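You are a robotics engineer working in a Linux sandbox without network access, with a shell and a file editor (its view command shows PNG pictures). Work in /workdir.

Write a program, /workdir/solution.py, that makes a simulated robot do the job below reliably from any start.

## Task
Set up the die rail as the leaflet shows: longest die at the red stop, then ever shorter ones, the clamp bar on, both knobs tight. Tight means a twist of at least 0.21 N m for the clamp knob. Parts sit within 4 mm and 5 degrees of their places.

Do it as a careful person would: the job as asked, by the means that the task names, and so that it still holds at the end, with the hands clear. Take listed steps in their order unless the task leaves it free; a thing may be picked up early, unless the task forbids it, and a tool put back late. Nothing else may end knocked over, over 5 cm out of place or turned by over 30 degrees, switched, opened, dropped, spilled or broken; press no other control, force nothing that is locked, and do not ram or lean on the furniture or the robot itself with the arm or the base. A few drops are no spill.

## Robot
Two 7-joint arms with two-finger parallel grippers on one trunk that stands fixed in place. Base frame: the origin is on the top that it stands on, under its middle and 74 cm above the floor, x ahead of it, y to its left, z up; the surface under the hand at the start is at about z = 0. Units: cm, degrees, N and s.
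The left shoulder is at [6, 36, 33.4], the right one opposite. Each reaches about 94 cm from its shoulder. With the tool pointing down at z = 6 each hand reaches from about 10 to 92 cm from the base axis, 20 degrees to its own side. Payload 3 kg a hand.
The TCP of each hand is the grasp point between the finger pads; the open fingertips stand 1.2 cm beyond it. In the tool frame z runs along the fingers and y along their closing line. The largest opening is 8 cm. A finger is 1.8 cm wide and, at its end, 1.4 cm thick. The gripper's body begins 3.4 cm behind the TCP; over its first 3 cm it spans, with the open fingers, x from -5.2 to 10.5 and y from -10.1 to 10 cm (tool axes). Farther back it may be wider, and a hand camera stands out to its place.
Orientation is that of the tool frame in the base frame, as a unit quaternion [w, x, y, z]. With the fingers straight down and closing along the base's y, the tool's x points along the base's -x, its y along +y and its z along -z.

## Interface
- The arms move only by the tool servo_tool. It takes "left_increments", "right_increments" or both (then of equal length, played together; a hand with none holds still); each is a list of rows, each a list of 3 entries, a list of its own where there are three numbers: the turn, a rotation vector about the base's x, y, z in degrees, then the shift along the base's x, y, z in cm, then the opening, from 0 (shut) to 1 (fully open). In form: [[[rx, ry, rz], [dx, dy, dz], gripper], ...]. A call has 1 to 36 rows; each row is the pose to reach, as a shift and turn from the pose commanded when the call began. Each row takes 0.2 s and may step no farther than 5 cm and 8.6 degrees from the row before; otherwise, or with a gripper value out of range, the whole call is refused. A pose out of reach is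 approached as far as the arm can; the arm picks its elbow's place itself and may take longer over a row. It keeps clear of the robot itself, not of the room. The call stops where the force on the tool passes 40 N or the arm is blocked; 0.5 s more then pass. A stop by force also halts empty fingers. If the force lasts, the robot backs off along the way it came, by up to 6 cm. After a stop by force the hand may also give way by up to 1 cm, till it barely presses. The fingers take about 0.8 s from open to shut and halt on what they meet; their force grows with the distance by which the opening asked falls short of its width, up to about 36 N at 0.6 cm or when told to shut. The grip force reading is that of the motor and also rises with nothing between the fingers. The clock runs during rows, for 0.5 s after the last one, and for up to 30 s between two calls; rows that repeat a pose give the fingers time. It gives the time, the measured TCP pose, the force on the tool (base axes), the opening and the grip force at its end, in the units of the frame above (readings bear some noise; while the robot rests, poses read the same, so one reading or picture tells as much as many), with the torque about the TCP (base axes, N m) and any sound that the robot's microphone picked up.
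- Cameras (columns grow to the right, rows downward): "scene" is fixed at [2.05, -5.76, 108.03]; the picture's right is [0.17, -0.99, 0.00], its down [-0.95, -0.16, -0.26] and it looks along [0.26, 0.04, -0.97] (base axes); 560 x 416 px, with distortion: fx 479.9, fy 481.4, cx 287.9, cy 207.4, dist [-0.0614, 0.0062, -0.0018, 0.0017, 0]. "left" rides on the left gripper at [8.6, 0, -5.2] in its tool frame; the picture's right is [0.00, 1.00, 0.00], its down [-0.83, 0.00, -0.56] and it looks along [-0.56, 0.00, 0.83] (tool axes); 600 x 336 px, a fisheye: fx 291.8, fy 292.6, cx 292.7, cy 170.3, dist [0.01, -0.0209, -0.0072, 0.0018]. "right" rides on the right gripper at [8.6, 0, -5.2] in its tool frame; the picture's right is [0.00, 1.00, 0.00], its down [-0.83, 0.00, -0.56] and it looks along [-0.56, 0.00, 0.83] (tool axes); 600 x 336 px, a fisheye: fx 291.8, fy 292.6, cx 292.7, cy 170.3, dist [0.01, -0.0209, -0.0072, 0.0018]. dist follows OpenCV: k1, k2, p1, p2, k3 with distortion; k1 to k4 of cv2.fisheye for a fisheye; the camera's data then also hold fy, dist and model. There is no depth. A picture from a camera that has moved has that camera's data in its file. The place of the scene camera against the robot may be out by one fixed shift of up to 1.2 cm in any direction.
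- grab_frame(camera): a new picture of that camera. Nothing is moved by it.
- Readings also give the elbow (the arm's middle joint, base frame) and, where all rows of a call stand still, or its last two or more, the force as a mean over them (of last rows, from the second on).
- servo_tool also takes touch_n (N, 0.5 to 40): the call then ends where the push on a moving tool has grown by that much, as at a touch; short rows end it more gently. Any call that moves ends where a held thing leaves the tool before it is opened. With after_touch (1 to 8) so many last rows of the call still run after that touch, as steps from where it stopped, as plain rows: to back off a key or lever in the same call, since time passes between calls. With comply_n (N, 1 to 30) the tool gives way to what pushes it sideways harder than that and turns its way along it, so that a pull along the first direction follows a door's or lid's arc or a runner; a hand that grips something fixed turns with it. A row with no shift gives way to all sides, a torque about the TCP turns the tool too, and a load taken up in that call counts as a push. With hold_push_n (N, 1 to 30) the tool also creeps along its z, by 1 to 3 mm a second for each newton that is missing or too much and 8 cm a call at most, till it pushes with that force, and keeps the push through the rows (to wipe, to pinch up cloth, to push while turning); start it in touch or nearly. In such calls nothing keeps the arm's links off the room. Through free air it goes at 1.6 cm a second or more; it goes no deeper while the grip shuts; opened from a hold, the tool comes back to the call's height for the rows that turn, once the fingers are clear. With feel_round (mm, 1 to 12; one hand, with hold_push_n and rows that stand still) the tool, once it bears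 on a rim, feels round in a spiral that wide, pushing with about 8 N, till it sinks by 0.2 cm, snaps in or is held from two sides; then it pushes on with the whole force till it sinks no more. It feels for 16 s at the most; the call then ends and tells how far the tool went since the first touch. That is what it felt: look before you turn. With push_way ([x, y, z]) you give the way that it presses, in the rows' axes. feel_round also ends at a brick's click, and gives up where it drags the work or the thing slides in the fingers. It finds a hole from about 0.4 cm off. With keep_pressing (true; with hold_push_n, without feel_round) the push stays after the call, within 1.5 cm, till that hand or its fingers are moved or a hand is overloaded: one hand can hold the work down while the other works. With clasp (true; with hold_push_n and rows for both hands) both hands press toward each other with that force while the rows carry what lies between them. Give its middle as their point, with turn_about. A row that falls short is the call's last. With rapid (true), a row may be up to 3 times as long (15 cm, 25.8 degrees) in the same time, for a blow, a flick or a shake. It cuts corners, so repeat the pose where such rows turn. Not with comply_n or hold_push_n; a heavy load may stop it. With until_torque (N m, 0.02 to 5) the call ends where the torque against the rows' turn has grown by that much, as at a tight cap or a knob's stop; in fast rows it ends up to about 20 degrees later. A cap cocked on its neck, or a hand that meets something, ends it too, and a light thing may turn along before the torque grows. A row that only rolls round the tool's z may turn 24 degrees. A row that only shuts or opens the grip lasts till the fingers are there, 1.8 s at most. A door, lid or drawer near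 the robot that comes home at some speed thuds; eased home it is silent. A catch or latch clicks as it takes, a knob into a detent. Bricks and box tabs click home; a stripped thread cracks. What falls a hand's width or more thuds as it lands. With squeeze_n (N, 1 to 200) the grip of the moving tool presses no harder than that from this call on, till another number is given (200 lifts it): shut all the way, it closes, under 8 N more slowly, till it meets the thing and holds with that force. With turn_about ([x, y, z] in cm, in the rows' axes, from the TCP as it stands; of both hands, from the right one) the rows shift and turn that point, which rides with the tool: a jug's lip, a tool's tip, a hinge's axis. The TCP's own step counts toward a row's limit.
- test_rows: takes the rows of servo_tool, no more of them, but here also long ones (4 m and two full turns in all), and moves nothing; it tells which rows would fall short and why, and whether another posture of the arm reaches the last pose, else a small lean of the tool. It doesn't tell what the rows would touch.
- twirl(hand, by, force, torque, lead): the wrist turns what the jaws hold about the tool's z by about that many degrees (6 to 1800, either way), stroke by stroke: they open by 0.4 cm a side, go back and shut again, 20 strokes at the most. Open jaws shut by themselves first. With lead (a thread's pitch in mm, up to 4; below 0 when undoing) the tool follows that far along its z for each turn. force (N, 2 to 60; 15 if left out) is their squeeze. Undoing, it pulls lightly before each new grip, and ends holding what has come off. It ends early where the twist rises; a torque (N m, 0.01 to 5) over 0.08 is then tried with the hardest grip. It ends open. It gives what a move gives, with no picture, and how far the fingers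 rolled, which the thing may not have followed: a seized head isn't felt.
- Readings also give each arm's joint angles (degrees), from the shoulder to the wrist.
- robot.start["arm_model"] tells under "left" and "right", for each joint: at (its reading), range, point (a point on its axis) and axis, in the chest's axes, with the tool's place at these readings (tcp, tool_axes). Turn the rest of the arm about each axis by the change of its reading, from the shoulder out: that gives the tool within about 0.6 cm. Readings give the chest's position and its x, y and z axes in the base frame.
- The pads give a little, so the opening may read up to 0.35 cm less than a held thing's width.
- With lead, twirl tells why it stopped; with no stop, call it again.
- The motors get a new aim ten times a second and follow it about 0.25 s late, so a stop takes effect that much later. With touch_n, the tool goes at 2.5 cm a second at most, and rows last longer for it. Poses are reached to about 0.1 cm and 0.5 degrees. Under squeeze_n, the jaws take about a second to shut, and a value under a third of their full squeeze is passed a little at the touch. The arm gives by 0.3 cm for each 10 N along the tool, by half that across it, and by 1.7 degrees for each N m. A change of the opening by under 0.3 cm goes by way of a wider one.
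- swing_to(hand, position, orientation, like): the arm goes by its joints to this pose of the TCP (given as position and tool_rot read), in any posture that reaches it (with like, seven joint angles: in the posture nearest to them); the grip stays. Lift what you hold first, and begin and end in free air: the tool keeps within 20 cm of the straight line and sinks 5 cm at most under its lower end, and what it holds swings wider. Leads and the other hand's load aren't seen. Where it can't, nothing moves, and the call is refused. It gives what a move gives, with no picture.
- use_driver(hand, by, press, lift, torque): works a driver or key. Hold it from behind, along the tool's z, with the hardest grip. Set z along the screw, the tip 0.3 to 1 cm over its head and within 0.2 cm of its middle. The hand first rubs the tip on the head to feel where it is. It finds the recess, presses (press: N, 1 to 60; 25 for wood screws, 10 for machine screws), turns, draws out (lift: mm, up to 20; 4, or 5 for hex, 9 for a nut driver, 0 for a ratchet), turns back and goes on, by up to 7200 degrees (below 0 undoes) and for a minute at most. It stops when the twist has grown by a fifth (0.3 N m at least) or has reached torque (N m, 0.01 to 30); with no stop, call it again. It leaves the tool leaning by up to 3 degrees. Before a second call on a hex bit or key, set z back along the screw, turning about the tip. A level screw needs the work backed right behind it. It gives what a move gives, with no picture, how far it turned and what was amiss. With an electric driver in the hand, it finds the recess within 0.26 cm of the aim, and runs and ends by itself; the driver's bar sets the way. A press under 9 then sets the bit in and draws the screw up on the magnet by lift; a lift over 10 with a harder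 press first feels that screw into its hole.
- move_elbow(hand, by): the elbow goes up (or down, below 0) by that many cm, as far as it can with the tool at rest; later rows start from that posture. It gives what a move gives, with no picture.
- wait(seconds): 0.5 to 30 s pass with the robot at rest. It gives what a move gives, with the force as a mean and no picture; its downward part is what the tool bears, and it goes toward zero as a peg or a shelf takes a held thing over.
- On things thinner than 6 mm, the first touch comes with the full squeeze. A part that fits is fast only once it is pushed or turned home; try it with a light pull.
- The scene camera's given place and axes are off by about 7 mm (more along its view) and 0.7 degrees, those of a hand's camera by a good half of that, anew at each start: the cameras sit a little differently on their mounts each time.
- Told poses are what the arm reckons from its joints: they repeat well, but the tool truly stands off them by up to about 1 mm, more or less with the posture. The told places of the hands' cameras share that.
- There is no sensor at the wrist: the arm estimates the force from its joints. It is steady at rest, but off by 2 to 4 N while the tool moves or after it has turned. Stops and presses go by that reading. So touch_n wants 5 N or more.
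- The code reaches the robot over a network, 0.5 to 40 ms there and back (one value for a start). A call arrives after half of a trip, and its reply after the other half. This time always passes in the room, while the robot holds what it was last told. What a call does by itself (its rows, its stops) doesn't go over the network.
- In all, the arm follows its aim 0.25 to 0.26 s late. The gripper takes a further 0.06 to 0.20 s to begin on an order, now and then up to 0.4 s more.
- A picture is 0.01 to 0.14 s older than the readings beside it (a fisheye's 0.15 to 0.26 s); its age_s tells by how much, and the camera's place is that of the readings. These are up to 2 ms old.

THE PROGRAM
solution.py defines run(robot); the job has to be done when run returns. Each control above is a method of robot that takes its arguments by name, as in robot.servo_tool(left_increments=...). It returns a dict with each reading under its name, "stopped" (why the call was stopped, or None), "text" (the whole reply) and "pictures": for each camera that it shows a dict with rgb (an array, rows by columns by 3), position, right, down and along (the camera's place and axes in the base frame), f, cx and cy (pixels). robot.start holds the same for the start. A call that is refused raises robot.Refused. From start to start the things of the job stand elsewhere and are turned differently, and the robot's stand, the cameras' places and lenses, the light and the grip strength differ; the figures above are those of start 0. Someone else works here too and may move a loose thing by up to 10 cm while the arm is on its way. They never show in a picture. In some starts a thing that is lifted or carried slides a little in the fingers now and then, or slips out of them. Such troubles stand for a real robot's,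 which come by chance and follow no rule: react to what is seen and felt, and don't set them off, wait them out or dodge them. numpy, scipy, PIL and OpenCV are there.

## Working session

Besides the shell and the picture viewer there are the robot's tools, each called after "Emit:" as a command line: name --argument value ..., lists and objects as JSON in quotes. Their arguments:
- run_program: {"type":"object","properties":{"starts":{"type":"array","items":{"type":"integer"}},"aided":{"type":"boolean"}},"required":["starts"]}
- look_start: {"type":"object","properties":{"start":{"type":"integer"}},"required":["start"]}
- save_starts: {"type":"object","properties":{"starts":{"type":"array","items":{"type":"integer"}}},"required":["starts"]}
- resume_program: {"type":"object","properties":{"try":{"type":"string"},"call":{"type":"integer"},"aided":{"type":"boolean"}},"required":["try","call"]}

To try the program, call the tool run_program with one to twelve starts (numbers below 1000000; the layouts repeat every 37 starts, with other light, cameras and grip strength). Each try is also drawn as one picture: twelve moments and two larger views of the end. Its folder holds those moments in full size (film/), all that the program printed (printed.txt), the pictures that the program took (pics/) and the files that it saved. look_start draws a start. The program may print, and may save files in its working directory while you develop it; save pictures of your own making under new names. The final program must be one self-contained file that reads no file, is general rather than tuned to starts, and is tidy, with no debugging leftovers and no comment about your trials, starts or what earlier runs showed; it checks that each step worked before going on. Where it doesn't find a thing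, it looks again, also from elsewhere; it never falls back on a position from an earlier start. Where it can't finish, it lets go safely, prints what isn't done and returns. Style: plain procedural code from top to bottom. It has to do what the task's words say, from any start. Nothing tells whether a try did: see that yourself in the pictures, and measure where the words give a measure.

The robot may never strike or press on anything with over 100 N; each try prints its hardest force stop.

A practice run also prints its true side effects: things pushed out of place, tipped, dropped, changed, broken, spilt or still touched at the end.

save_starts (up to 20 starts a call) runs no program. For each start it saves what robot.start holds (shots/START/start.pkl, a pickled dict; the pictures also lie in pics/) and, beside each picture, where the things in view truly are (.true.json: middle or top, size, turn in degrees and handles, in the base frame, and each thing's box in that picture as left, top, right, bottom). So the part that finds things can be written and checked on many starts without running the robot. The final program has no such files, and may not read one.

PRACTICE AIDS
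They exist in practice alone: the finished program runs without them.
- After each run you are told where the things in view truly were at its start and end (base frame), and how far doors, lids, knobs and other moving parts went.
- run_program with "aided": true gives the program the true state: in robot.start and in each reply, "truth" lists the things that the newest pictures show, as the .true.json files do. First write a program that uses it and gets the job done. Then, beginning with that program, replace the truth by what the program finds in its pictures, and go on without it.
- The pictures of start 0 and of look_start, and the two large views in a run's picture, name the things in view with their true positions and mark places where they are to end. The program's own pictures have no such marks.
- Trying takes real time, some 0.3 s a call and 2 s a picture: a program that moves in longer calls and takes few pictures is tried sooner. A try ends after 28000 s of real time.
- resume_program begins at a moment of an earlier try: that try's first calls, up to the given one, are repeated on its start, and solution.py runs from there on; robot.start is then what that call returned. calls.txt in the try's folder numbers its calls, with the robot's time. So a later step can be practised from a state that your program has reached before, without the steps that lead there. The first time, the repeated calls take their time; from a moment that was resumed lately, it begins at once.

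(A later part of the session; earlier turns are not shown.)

```bash
cd /workdir; ls; wc -l src/*.py dev/*.py; cat build.sh; cat src/p0_head.py src/p1_arm.py src/p2_plan.py
```

```text
__pycache__
build.sh
dev
pics
runs
shots
solution.py
src
start0
   123 src/p0_head.py
    92 src/p1_arm.py
   220 src/p2_plan.py
   314 src/p3_see.py
   285 src/p4_find.py
   122 src/p5_look.py
   157 src/p6_choose.py
   105 src/p7_carry.py
   153 src/p8_job.py
    16 dev/common.py
    58 dev/dbg.py
    28 dev/e3.py
     8 dev/e4.py
    42 dev/kin.py
    35 dev/lib0.py
    95 dev/lib1.py
   110 dev/meas.py
    30 dev/meas2.py
    16 dev/meas3.py
    14 dev/mont.py
    13 dev/t1.py
     8 dev/t2.py
    10 dev/t3.py
    35 dev/t4.py
    55 dev/t5.py
    14 dev/t6.py
    13 dev/t7.py
    17 dev/t8.py
    17 dev/tab.py
    32 dev/vis0.py
  2237 total
#!/bin/bash
cd /workdir; cat src/p[0-9]*.py dev/dbg.py $@ > solution.py; python3 -m py_compile solution.py
"""Set up the die rail: seven dies from the red stop on, the clamp bar, two tight knobs.

Lengths are in cm and angles in degrees. A pose is a 4 x 4 matrix in the base frame.
"""
import itertools

import cv2
import numpy as np
from numpy.linalg import inv, norm
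from scipy.ndimage import gaussian_filter1d, map_coordinates
from scipy.spatial import cKDTree
from scipy.spatial.transform import Rotation


class Setback(Exception):
    """A step did not work out; it is tried again from a new look."""


# What is known of the robot and the table; run() fills it in.
state = {}
HANDS = ("left", "right")
OTHER = {"left": "right", "right": "left"}


# ---------------------------------------------------------------- poses

def frame(rotation=None, position=(0, 0, 0)):
    pose = np.eye(4)
    if rotation is not None:
        pose[:3, :3] = rotation
    pose[:3, 3] = position
    return pose


def shift(x=0.0, y=0.0, z=0.0):
    return frame(position=(x, y, z))


def spin(axis, angle):
    """Rotation matrices about the axis 0, 1 or 2, for one angle or many."""
    angle = np.radians(angle)
    i, j = (axis + 1) % 3, (axis + 2) % 3
    rotation = np.zeros(np.shape(angle) + (3, 3))
    rotation[..., axis, axis] = 1
    rotation[..., i, i] = rotation[..., j, j] = np.cos(angle)
    rotation[..., j, i] = np.sin(angle)
    rotation[..., i, j] = -np.sin(angle)
    return rotation


def turn(axis, angle):
    return frame(spin("xyz".index(axis), angle))


def nudge(six):
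    """The pose made of a shift and a rotation vector."""
    return frame(Rotation.from_rotvec(six[3:], degrees=True).as_matrix(), six[:3])


def rotation_vector(rotation):
    return Rotation.from_matrix(rotation[:3, :3]).as_rotvec(degrees=True)


def carry(pose, points):
    return np.asarray(points, float) @ pose[:3, :3].T + pose[:3, 3]


def heading(vector):
    return np.degrees(np.arctan2(vector[1], vector[0]))


def wrap(angle, period=360):
    return (angle + period / 2) % period - period / 2


DOWN = turn("y", 180)


# ---------------------------------------------------------------- shapes, as boxes (low corner, high corner)

DIE_LENGTHS = (7.0, 5.0, 4.0, 3.0, 2.5, 2.0, 1.5)
DIE_HEIGHT, DIE_BODY, TANG_HEIGHT = 5.2, 1.6, 1.2
RAIL_TOP, STOP_Y, STOP_TOP, RIB_TOP = 3.0, 12.66, 4.36, 3.8
STUD_X, STUD_Y, STUD_TOP = -2.4, 16.5, 5.6
SEAT_Z = RAIL_TOP - TANG_HEIGHT
BAR_WIDTH, BAR_THICKNESS = 3.0, 1.0
KNOB_HEIGHT, KNOB_FLATS, KNOB_CAP = 2.4, 2.7, 0.9
LEAFLET_LEAN = 30

# The rail's y runs along the slot towards the red stop. A die's x runs along its length, from
# the middle of its foot. The leaflet's y runs along the lower edge of its sheet.
BOXES = {
    "rail": [((-4.45, -19, 0), (-0.65, 19, RAIL_TOP)), ((0.65, -19, 0), (2.24, 19, RAIL_TOP)),
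             ((-0.65, STOP_Y, RAIL_TOP), (2.04, 14.3, STOP_TOP)),
             ((-0.65, -14.3, RAIL_TOP), (2.04, -STOP_Y, STOP_TOP)),
             ((-3.82, -18, RAIL_TOP), (-3.24, 18, RIB_TOP)), ((-4.45, -19, 0), (2.24, 19, 1.6)),
             ((-2.75, 16.15, RAIL_TOP), (-2.05, 16.85, STUD_TOP)),
             ((-2.75, -16.85, RAIL_TOP), (-2.05, -16.15, STUD_TOP))],
    "holder": [((-2.5, -11.5, 0), (-0.7, 11.5, 2.2)), ((0.7, -11.5, 0), (2.5, 11.5, 2.2)),
               ((-2.5, -11.5, 0), (2.5, 11.5, 0.8))],
    "bar": [((-1.5, -18, 0), (1.5, 18, BAR_THICKNESS))],
    "knob": [((-1.4, -1.4, 1.1), (1.4, 1.4, KNOB_HEIGHT)), ((-0.8, -0.8, 0), (0.8, 0.8, 1.1))],
    "leaflet": [((0, -21, 0), (0.4, 21, 30.6))],
}


def boxes(thing):
    if thing["kind"] != "die":
        return np.array(BOXES[thing["kind"]], float)
    half = thing["length"] / 2
    return np.array([((-half, -0.64, 0), (half, 0.64, TANG_HEIGHT + 0.1)),
                     ((-half, -1.5, TANG_HEIGHT), (half, 1.5, 2.0)),
                     ((-half, -0.8, 1.9), (half, 0.8, DIE_HEIGHT))])


def box_surface(box_list, spacing):
    """Points spread over the faces of boxes."""
    points = []
    for low, high in box_list:
        axes = [np.linspace(a, b, int(np.ceil((b - a) / spacing)) + 1) for a, b in zip(low, high)]
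        grid = np.stack(np.meshgrid(*axes), -1).reshape(-1, 3)
        points.append(grid[(np.isclose(grid, low) | np.isclose(grid, high)).any(1)])
    return np.concatenate(points)


# ---------------------------------------------------------------- the arms' kinematics and outline

SHOULDER = {"left": np.array([6, 36, 33.4]), "right": np.array([6, -36, 33.4])}
JOINT_SIGN = {"left": np.array([-1, 1, -1, -1, -1, -1, -1]), "right": np.array([1, 1, 1, -1, 1, -1, 1])}
JOINT_ZERO = np.array([0, 0, 0, 0, 0, 180, 0])
JOINT_LOW = np.array([-164, -99, -164, 6, -164, -33, -209.0])
JOINT_HIGH = np.array([164, 99, 164, 174, 164, 179, 119.0])
LINK_TWIST = [spin(0, angle) for angle in (0, -90, 90, 90, -90, 90, 90)]
LINK_OFFSET = np.array([[0, 0, 0], [0, 0, 0], [0, -31.6, 0], [8.25, 0, 0], [-8.25, 38.4, 0],
                        [0, 0, 0], [8.8, 0, 0]])
TOOL_LENGTH = 20.7
PARKED = np.array([-15, -28, 0, 105, 0, 100, -15.0])

# Balls that cover an arm: link (7 is the tool), middle, radius.
BALLS = np.array([
    (0, 0, 0, -29, 7.8), (0, 0, 0, -23, 6.6), (0, 0, 0, -17, 6), (0, 0, 0, -11, 6.2),
    (0, 0, 3, -5, 6), (0, 0, -3, -5, 6), (0, 0, 7.3, 0, 5.8), (0, 0, -7.3, 0, 5.8),
    (1, 0, -7, 3, 6), (1, 0, -7, -3, 6), (1, 0, -13, 0, 6), (1, 0, -19, 0, 5.8),
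    (2, 0, 0, -9, 6), (2, 3, 0, -4, 6), (3, 0, 0, 6, 5.5), (3, 0, 0, -6, 5.5),
    (3, -4, 4, 0, 6), (3, -8.25, 10, 0, 5.7), (4, 0, 0, -22, 5.5), (4, 0, 4, -17, 4.5),
    (4, 0, 8, -12, 3.2), (4, 0, 9, -6.5, 3.2), (4, 0, 8, 0, 4.8), (4, 0, 3, 0, 5),
    (5, 0, 0, 0, 5.2), (5, 4.5, 0, 0, 5.2), (5, 8.8, 3.8, 0, 4.7), (5, 8.8, -1.5, 0, 4.7),
    (7, 0, 0, -14.2, 4.7), (7, 0, 6.8, -12.3, 2.6), (7, 0, -6.8, -12.3, 2.6),
    (7, 0, 7.6, -5.6, 3), (7, 0, -7.6, -5.6, 3), (7, 0, 7.6, -8.6, 3), (7, 0, -7.6, -8.6, 3),
    (7, 0, 2.6, -6.6, 3.6), (7, 0, -2.6, -6.6, 3.6), (7, 9, 0, -6.5, 2.3), (7, -4, 0, -6.1, 2.5),
    (7, 0, 3.5, -1, 2.6), (7, 0, -3.5, -1, 2.6)])
BALL_LINK, BALL_RADIUS = BALLS[:, 0].astype(int), BALLS[:, 4]
ARM_BALLS = np.arange(8, 31)
LOWER_BALLS, WRIST_BALLS = np.arange(12), np.arange(20, len(BALLS))
HAND_BODY = np.concatenate([
    box_surface([((-2, -10.1, -10.5), (2, 10.1, -3.3)), ((-5.2, -1.7, -7.8), (-2, 1.7, -4.4))], 1.4),
    carry(shift(9, 0, -6.5) @ turn("y", -34), box_surface([((-1.4, -1.6, -1.1), (1.4, 1.6, 1.1))], 1.2)),
    np.linspace((3, 0, -9.2), (8, 0, -7.2), 5)])
FINGER_BOXES = [((-0.9, 0, -0.6), (0.9, 1.4, 1.2)), ((-1, 0.8, -1.5), (1, 2, -0.6)),
                ((-1.05, 1.1, -3.3), (1.05, 2.6, -1.5))]
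FINGER = box_surface(FINGER_BOXES, 0.65)


def link_frames(hand, joints):
    """Places and rotations of the seven links and the tool, for one posture or many."""
    angles = np.asarray(joints) * JOINT_SIGN[hand] + JOINT_ZERO
    rotation = np.broadcast_to(np.eye(3), angles.shape[:-1] + (3, 3))
    place, places, rotations = SHOULDER[hand], [], []
    for i in range(7):
        place = place + rotation @ LINK_OFFSET[i]
        rotation = rotation @ LINK_TWIST[i] @ spin(2, angles[..., i])
        places.append(place)
        rotations.append(rotation)
    places.append(place + rotation[..., 2] * TOOL_LENGTH)
    rotations.append(rotation @ spin(2, 180))
    return np.stack(places, -2), np.stack(rotations, -3)


def tool_pose(hand, joints):
    places, rotations = link_frames(hand, joints)
    return frame(rotations[-1], places[-1])


def postures(hand, pose):
    """All postures that reach a pose, in steps of the last joint."""
    last = np.arange(JOINT_LOW[6] + 1, JOINT_HIGH[6], 3.0) * JOINT_SIGN[hand][6]
    wrist_axes = pose[:3, :3] @ spin(2, 180 - last) @ LINK_TWIST[6].T
    wrist = pose[:3, 3] - TOOL_LENGTH * pose[:3, 2] - LINK_OFFSET[6, 0] * wrist_axes[:, :, 0]
    back = np.einsum("nji,nj->ni", wrist_axes, SHOULDER[hand] - wrist)
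    upper, fore = LINK_OFFSET[2] - LINK_OFFSET[3], LINK_OFFSET[4]
    with np.errstate(invalid="ignore"):
        bend = np.arccos((upper @ upper + fore @ fore - (back ** 2).sum(1)) / (2 * norm(upper) * norm(fore)))
        fourth = np.degrees(bend) + heading(upper) - heading(fore)
        span = spin(2, -fourth) @ upper - fore
        roll = np.degrees(np.arcsin(back[:, 2] / span[:, 0]))
    found = []
    for fifth in (roll, 180 - roll):
        sixth = heading((span[:, 0] * np.cos(np.radians(fifth)), span[:, 1])) - heading(back.T)
        chain = (LINK_TWIST[3] @ spin(2, fourth) @ LINK_TWIST[4] @ spin(2, fifth)
                 @ LINK_TWIST[5] @ spin(2, sixth))
        axes = wrist_axes @ np.swapaxes(chain, 1, 2)
        for side in (1, -1):
            first = heading(side * axes[:, :2, 2].T)
            second = side * np.degrees(np.arccos(np.clip(axes[:, 2, 2], -1, 1)))
            third = heading((-side * axes[:, 2, 0], side * axes[:, 2, 1]))
            found.append(np.stack([first, second, third, fourth, fifth, sixth, last], 1))
    middle = (JOINT_LOW + JOINT_HIGH) / 2
    joints = wrap((np.concatenate(found) - JOINT_ZERO) * JOINT_SIGN[hand] - middle) + middle
    return joints[((joints > JOINT_LOW + 2) & (joints < JOINT_HIGH - 2)).all(1)]


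def ball_places(hand, joints):
    places, rotations = link_frames(hand, joints)
    middles = BALLS[:, 1:4] * np.where((BALL_LINK == 4)[:, None] & (hand == "left"), (1, -1, 1), 1)
    return places[..., BALL_LINK, :] + np.einsum("...nij,nj->...ni", rotations[..., BALL_LINK, :, :], middles)


# ---------------------------------------------------------------- clearances and ways

# The robot's middle post and the feet of its arms.
ROBOT_BOXES = np.array([((-8, -5.3, 0), (5.2, 5.3, 14.5)), ((-14, -4, 0), (0, 4, 70)),
                        ((-10, 26.5, 0), (7, 45.5, 2)), ((-10, -45.5, 0), (7, -26.5, 2))], float)


def obstacles(things, stand=ROBOT_BOXES):
    """The boxes of things and of the robot's stand, as arrays of axes, middles and half sizes."""
    parts = [(np.eye(4), box) for box in stand]
    for thing in things:
        pose = thing["pose"]
        if thing["kind"] == "leaflet":
            parts.append((pose @ turn("y", -LEAFLET_LEAN), np.array(((12, -21, 0), (20, 21, 20)))))
        parts += [(pose, box) for box in boxes(thing)]
    return (np.reshape([pose[:3, :3] for pose, _ in parts], (-1, 3, 3)),
            np.reshape([carry(pose, box.mean(0)) for pose, box in parts], (-1, 3)),
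            np.reshape([(box[1] - box[0]) / 2 for _, box in parts], (-1, 3)))


def all_but(*left_out):
    return [thing for thing in state["things"] if not any(thing is other for other in left_out)]


def box_gaps(points, solid):
    """Distance from each point to each box; below zero inside it."""
    axes, middles, halves = solid
    local = (points.reshape(-1, 3) @ np.hstack(axes)).reshape(-1, len(axes), 3)
    outside = np.abs(local - np.einsum("ni,nij->nj", middles, axes)) - halves
    gaps = np.sqrt((np.maximum(outside, 0) ** 2).sum(2)) + np.minimum(outside.max(2), 0)
    return gaps.reshape(points.shape[:-1] + (len(axes),))


def cloud_gap(points, solid, cap=4.0):
    """Least distance from some points to the boxes, up to a cap."""
    axes, middles, halves = solid
    reach = np.einsum("nij,nj->ni", np.abs(axes), halves) + cap
    near = ((middles + reach > points.min(0)) & (middles - reach < points.max(0))).all(1)
    if not near.any():
        return cap
    return min(cap, box_gaps(points, (axes[near], middles[near], halves[near])).min())


def finger_points(opening):
    one = FINGER + (0, opening / 2, 0)
    return np.concatenate([one, one * (1, -1, 1)])


def hand_gap(pose, opening, solid):
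    """Clearance of a hand; the fingers, whose place is known best, count as 0.3 cm slimmer."""
    body, fingers = carry(pose, HAND_BODY), carry(pose, finger_points(opening))
    return min(cloud_gap(body, solid), body[:, 2].min(),
               cloud_gap(fingers, solid) + 0.3, fingers[:, 2].min() + 0.5)


def arm_gap(hand, joints, solid, other_joints, balls=ARM_BALLS):
    """Clearance of an arm from the table, the boxes, itself and the other arm, for each posture."""
    places = ball_places(hand, joints)
    some = places[:, balls]
    room = (np.minimum(box_gaps(some, solid).min(2), some[..., 2]) - BALL_RADIUS[balls]).min(1)
    own = norm(places[:, WRIST_BALLS, None] - places[:, None, LOWER_BALLS], axis=3)
    own = (own - BALL_RADIUS[WRIST_BALLS, None] - BALL_RADIUS[LOWER_BALLS]).min((1, 2))
    others = ball_places(OTHER[hand], other_joints)
    squares = (places ** 2).sum(2)[..., None] + (others ** 2).sum(1) - 2 * places @ others.T
    apart = (np.sqrt(np.maximum(squares, 0)) - BALL_RADIUS[:, None] - BALL_RADIUS).min((1, 2))
    return np.minimum(room, np.minimum(own, apart) - 0.5)


def awkwardness(joints):
    """How far postures are from a relaxed one, with room at every joint."""
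    room = np.minimum(joints - JOINT_LOW, JOINT_HIGH - joints)
    tight = np.clip((25, 20, 25, 14, 25, 20, 20) - room, 0, None) / (25, 20, 25, 14, 25, 20, 20)
    stretched = np.clip(50 - joints[..., 3], 0, None) / 15
    return (6 * (tight ** 2).sum(-1) + stretched ** 2 + (joints[..., 2] / 90) ** 2
            + (joints[..., 4] / 90) ** 2 + 0.3 * (joints[..., 0] / 90) ** 2)


def best_posture(hand, poses, solid, other_joints=PARKED, start=None):
    """The best posture for the first pose from which the others follow smoothly, and its cost."""
    firsts = latest = postures(hand, poses[0])
    if start is not None:
        firsts = latest = firsts[np.abs(firsts - start).max(1) < 12]
    stages = [latest]
    for pose in poses[1:]:
        options = postures(hand, pose)
        if not len(options) or not len(latest):
            return None, np.inf
        steps = norm(latest[:, None] - options, axis=2)
        smooth = steps.min(1) < 45
        latest = options[steps.argmin(1)[smooth]]
        stages = [stage[smooth] for stage in stages] + [latest]
    if not len(latest):
        return None, np.inf
    stages = np.array(stages)
    costs = awkwardness(stages).max(0)
    order = np.argsort(costs)
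    order = np.union1d(order[:16:2], order[::max(1, len(order) // 16)])
    gaps = arm_gap(hand, stages[:, order].reshape(-1, 7), solid, other_joints).reshape(len(poses), -1).min(0)
    costs = np.where(gaps > 1, costs[order] + np.clip(4 - gaps, 0, None) ** 2 / 3, np.inf)
    if not np.isfinite(costs.min()):
        return None, np.inf
    return stages[0, order[costs.argmin()]], costs.min()


def way_gaps(hand, joints, solid):
    """Clearance of the whole arm and of what it holds, for each posture."""
    gaps = arm_gap(hand, joints, solid, joints_of(OTHER[hand]), np.arange(8, len(BALLS)))
    held = state["held"][hand]
    if held:
        places, rotations = link_frames(hand, joints)
        points = carry(held["in_hand"], box_surface(boxes(held), 3))
        points = points @ np.swapaxes(rotations[:, -1], 1, 2) + places[:, -1:]
        gaps = np.minimum(gaps, np.minimum(box_gaps(points, solid).min(2), points[..., 2]).min(1))
    return gaps


def find_way(hand, start, goal):
    """Postures that lead to the goal by straight, clear steps of the joints."""
    solid = obstacles(all_but(*state["held"].values()))
    ends = np.array([start, goal])
    end_gaps = way_gaps(hand, ends, solid)

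    def clear(a, b):
        line = np.linspace(a, b, int(np.abs(b - a).max() / 3) + 2)
        from_ends = np.abs(line[:, None] - ends).max(2)
        needed = np.minimum(3, (np.minimum(end_gaps, 3) - 0.4 + from_ends / 25).min(1))
        return (way_gaps(hand, line, solid) > needed).all()

    def raised(joints):
        found = [joints]
        for height in (6, 14):
            options = postures(hand, shift(z=height) @ tool_pose(hand, joints))
            if len(options):
                found.append(options[norm(options - joints, axis=1).argmin()])
        return [option for option in found if option is joints or clear(joints, option)]

    if clear(start, goal):
        return [goal]
    firsts, lasts = raised(start), raised(goal)
    middle = (start + goal) / 2
    detours = [None] + [(1 - share) * middle + share * PARKED for share in (0.3, 0.6, 1)]
    detours += list(np.clip(middle + state["random"].normal(0, 1, (150, 7)) * np.linspace(15, 70, 150)[:, None],
                            JOINT_LOW + 15, JOINT_HIGH - 15))
    for detour in detours:
        for first, last in itertools.product(firsts, lasts) if detour is None else [(firsts[-1], lasts[-1])]:
            stops = [first] + ([] if detour is None else [detour]) + [last]
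            if all(clear(a, b) for a, b in zip(stops, stops[1:])):
                way = stops + [goal]
                return [b for a, b in zip([start] + way, way) if np.abs(b - a).max() > 0.5]
    raise Setback(f"no clear way for the {hand} arm")


# ---------------------------------------------------------------- moving

def joints_of(hand):
    return np.array(state["now"][hand + "_joint angles"])


def pose_of(hand):
    w, x, y, z = state["now"][hand + "_tool_rot"]
    return frame(Rotation.from_quat((x, y, z, w)).as_matrix(), state["now"][hand + "_position"])


def opening_of(hand):
    return state["now"][hand + "_gripper_width"]


def order(control, **arguments):
    """Call a control of the robot and keep its readings; returns why it stopped, if it did."""
    robot = state["robot"]
    try:
        state["now"] = {**state["now"], **getattr(robot, control)(**arguments)}
    except robot.Refused as refusal:
        raise Setback(f"{control} was refused: {refusal}") from None
    return state["now"]["stopped"]


def rows_to(hand, target, count):
    here = pose_of(hand)
    rotation, offset = rotation_vector(target @ inv(here)), target[:3, 3] - here[:3, 3]
    return [[(rotation * i / count).tolist(), (offset * i / count).tolist(), state["grip"][hand] / 8]
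            for i in range(1, count + 1)]


def glide(targets, step=2.5, **options):
    """Move hands in straight lines to their targets, a step per row; returns why it stopped."""
    count = 1
    for hand, target in targets.items():
        here = pose_of(hand)
        count = max(count, norm(target[:3, 3] - here[:3, 3]) / step, norm(rotation_vector(target @ inv(here))) / 6)
    count = min(34, int(np.ceil(count)))
    rows = {hand + "_increments": rows_to(hand, target, count) for hand, target in targets.items()}
    return order("servo_tool", **{name: each + each[-1:] for name, each in rows.items()}, **options)


def set_grip(openings, **options):
    """Set the fingers of hands to openings in cm; 0 grips."""
    state["grip"].update(openings)
    rows = {hand + "_increments": [[[0, 0, 0], [0, 0, 0], opening / 8]] * 2 for hand, opening in openings.items()}
    order("servo_tool", **rows, **options)


def swing(hand, goal):
    """Take an arm through free air to a posture."""
    if np.abs(joints_of(hand) - goal).max() < 1:
        return
    for joints in find_way(hand, joints_of(hand), goal):
        pose = tool_pose(hand, joints)
        x, y, z, w = Rotation.from_matrix(pose[:3, :3]).as_quat().tolist()
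        stopped = order("swing_to", hand=hand, position=pose[:3, 3].tolist(), orientation=[w, x, y, z],
                        like=joints.tolist())
        if stopped:
            raise Setback(f"the {hand} arm was stopped on its way: {stopped}")


def park(hand):
    if np.abs(joints_of(hand) - PARKED).max() > 12:
        swing(hand, PARKED)
```

```bash
cd /workdir; grep -v '^   \.' runs/012_start21/log.txt | tail -40; echo; tail -12 runs/012_start21/log.txt; echo ------; grep -v '^   \.' runs/012_start7/log.txt | tail -30; tail -14 runs/012_start7/log.txt
```

```text
PLAN 15 mm die right w 1.6 open 4.2 at [ 0.6 -0.   4.2] lean 0 0 costs 0.0 2.2 goal
locate s43 15 mm die moved [ 0.02 -0.03  0.  ] [ 0.   0.  -0.4] share 0.97 at [ 44.97 -39.43   3.6 ] 89.5 | err [-0.03 -0.03  0.  ] -90.0 0
hold s44 15 mm die moved [ 0.04 -0.    0.07] [ 0.  -0.4 -0. ] share 0.92 at [ 33.94 -11.62  13.55] -90.5 | err [-0.06 -0.02 -0.05] 90.0 0
rail s44 rail moved [-0.   -0.02  0.  ] [ 0.  0. -0.] share 0.96 at [ 3.283e+01 -1.000e-02  2.800e+00] -0.0
hold s45 15 mm die moved [-0.    0.04  0.01] [-0.  -0.4 -0. ] share 0.83 at [ 33.91 -12.22   7.36] -90.0 | err [ 0.01 -0.02 -0.04] 90.0 1
rail s45 rail moved [-0.02 -0.04  0.  ] [0. 0. 0.] share 0.94 at [ 3.281e+01 -3.000e-02  2.800e+00] -0.0
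seated s46 15 mm die moved [ 0.01 -0.11 -0.19] [ 0.  0. -0.] share 0.89 at [ 33.94 -11.69   4.21] -90.0 | err [-0.06  0.01 -0.19] 90.0 0
PLAN bar left w 3.0 open 5.6 at [-0.   0.   1.4] lean 0 0 costs 2.6 0.8 goal
locate s47 bar moved [0.12 0.24 0.  ] [ 0.   0.  -0.2] share 1.0 at [18.62  2.54  0.5 ] 2.1 | err [0.02 0.24 0.  ] -88.0 0
hold s48 bar moved [-0.01  0.02  0.11] [-0.  -0.4  0. ] share 1.0 at [ 3.398e+01 -1.000e-02  1.144e+01] -0.1 | err [ 0.08  0.19 -0.06] -90.0 0
locate s49 bar moved [-0.03 -0.1   0.  ] [ 0.   0.  -0.1] share 0.93 at [33.91 -0.09  7.5 ] -0.2 | err [0.01 0.11 0.  ] -90.0 0
locate s50 bar moved [-0.03 -0.2   0.  ] [0.  0.  0.2] share 0.95 at [33.88 -0.29  7.5 ] 0.0 | err [-0.02 -0.09  0.  ] -90.0 0
hold s51 bar moved [ 0.01  0.03 -0.13] [-0.  -0.5 -0. ] share 0.41 at [31.57  0.08  6.85] 0.2 | err [-0.03  0.08  0.15] -90.0 0
rail s51 rail moved [0.01 0.02 0.  ] [ 0.  0. -0.] share 0.81 at [3.284e+01 3.000e-02 2.800e+00] -0.0
MISS left [ 0.04 -0.05  0.05] [-0.01  0.01  0.02]
hold s52 bar moved [ 0.01 -0.01  0.04] [ 0.  -0.1  0. ] share 0.78 at [31.54 -0.11  6.69] 0.1 | err [-0.06 -0.11 -0.01] -90.0 0
rail s52 rail moved [-0.01 -0.1   0.  ] [0. 0. 0.] share 0.74 at [32.82 -0.09  2.8 ] -0.0
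MISS right [-0.06  0.02  0.15] [-0.02 -0.09  0.06]
PLAN knob right w 2.7 open 5.300000000000001 at [ 0. -0.  2.] lean 0 0 costs 0.1 0.3 goal
locate s53 knob moved [ 0.09 -0.15  0.  ] [ 0.   0.  -1.2] share 0.83 at [42.39 13.5   1.2 ] 0.0 | err [-0.01 -0.1   0.  ] -60.0 0
Traceback (most recent call last):
  File "solution.py", line 1627, in run
    try: _run(robot)
         ~~~~^^^^^^^
  File "solution.py", line 1569, in run
    fit_knob(knob, side)
    ~~~~~~~~^^^^^^^^^^^^
  File "solution.py", line 1537, in fit_knob
    put = fetch(knob, knob_goal(side))
  File "solution.py", line 1414, in fetch
    pick_up(moved, pick)
    ~~~~~~~^^^^^^^^^^^^^
  File "solution.py", line 1371, in pick_up
    close_on(thing, [hand], grip["width"])
    ~~~~~~~~^^^^^^^^^^^^^^^^^^^^^^^^^^^^^^
  File "solution.py", line 1346, in close_on
    raise Setback(f"the fingers missed the {name(thing)}")
<run_path>.Setback: the fingers missed the knob

real 653 cpu 42 robot 452.0

    put = fetch(knob, knob_goal(side))
  File "solution.py", line 1414, in fetch
    pick_up(moved, pick)
    ~~~~~~~^^^^^^^^^^^^^
  File "solution.py", line 1371, in pick_up
    close_on(thing, [hand], grip["width"])
    ~~~~~~~~^^^^^^^^^^^^^^^^^^^^^^^^^^^^^^
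  File "solution.py", line 1346, in close_on
    raise Setback(f"the fingers missed the {name(thing)}")
<run_path>.Setback: the fingers missed the knob

real 653 cpu 42 robot 452.0
------
seated s26 50 mm die moved [ 0.01 -0.24  0.02] [ 0.  0. -0.] share 0.94 at [33.96  3.04  4.42] -89.7 | err [-0.04 -0.06  0.02] -90.0 0
PLAN 40 mm die left w 1.6 open 4.2 at [-0.   0.   4.2] lean 0 0 costs 0.0 0.1 goal
locate s27 40 mm die moved [ 0.23 -0.01  0.  ] [ 0.  0. -0.] share 0.93 at [47.75 31.82  2.6 ] 71.0 | err [-0.05  0.12  0.  ] 71.0 0
hold s28 40 mm die moved [ 0.01 -0.08  0.  ] [ 0.   0.5 -0. ] share 0.81 at [33.94 -1.24 13.53] -89.4 | err [-0.06 -0.14  0.03] -89.0 1
rail s28 rail moved [-0.07 -0.    0.  ] [ 0.  0. -0.] share 0.9 at [32.79  0.12  2.8 ] 0.3
hold s29 40 mm die moved [-0.01 -0.02  0.01] [-0.  -0.7 -0. ] share 0.57 at [33.9  -1.84  7.4 ] -89.9 | err [ 0.   -0.14 -0.  ] -90.0 0
rail s29 rail moved [-0.1  -0.01  0.  ] [ 0.  0. -0.] share 0.92 at [32.76  0.11  2.8 ] 0.3
seated s30 40 mm die moved [-0.02 -0.25  0.04] [ 0.  0. -0.] share 0.97 at [33.95 -1.46  4.44] -89.7 | err [-0.05 -0.06  0.04] -90.0 0
PLAN 30 mm die right w 1.6 open 4.2 at [-0.7  0.   4.2] lean 30 30 costs 1.9 2.3 goal
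locate s31 30 mm die moved [-0.06 -0.01  0.  ] [0.  0.  0.4] share 0.9 at [ 22.99 -49.89   2.6 ] 103.7 | err [0.09 0.01 0.  ] 103.0 0
Traceback (most recent call last):
  File "solution.py", line 1627, in run
    try: _run(robot)
         ~~~~^^^^^^^
  File "solution.py", line 1566, in run
    fit_die(die)
    ~~~~~~~^^^^^
  File "solution.py", line 1435, in fit_die
    put = fetch(die, die_goal(die))
  File "solution.py", line 1414, in fetch
    pick_up(moved, pick)
    ~~~~~~~^^^^^^^^^^^^^
  File "solution.py", line 1371, in pick_up
    close_on(thing, [hand], grip["width"])
    ~~~~~~~~^^^^^^^^^^^^^^^^^^^^^^^^^^^^^^
  File "solution.py", line 1346, in close_on
    raise Setback(f"the fingers missed the {name(thing)}")
<run_path>.Setback: the fingers missed the 30 mm die

real 331 cpu 33 robot 240.7
    ~~~~~~~^^^^^
  File "solution.py", line 1435, in fit_die
    put = fetch(die, die_goal(die))
  File "solution.py", line 1414, in fetch
    pick_up(moved, pick)
    ~~~~~~~^^^^^^^^^^^^^
  File "solution.py", line 1371, in pick_up
    close_on(thing, [hand], grip["width"])
    ~~~~~~~~^^^^^^^^^^^^^^^^^^^^^^^^^^^^^^
  File "solution.py", line 1346, in close_on
    raise Setback(f"the fingers missed the {name(thing)}")
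<run_path>.Setback: the fingers missed the 30 mm die

real 331 cpu 33 robot 240.7
```

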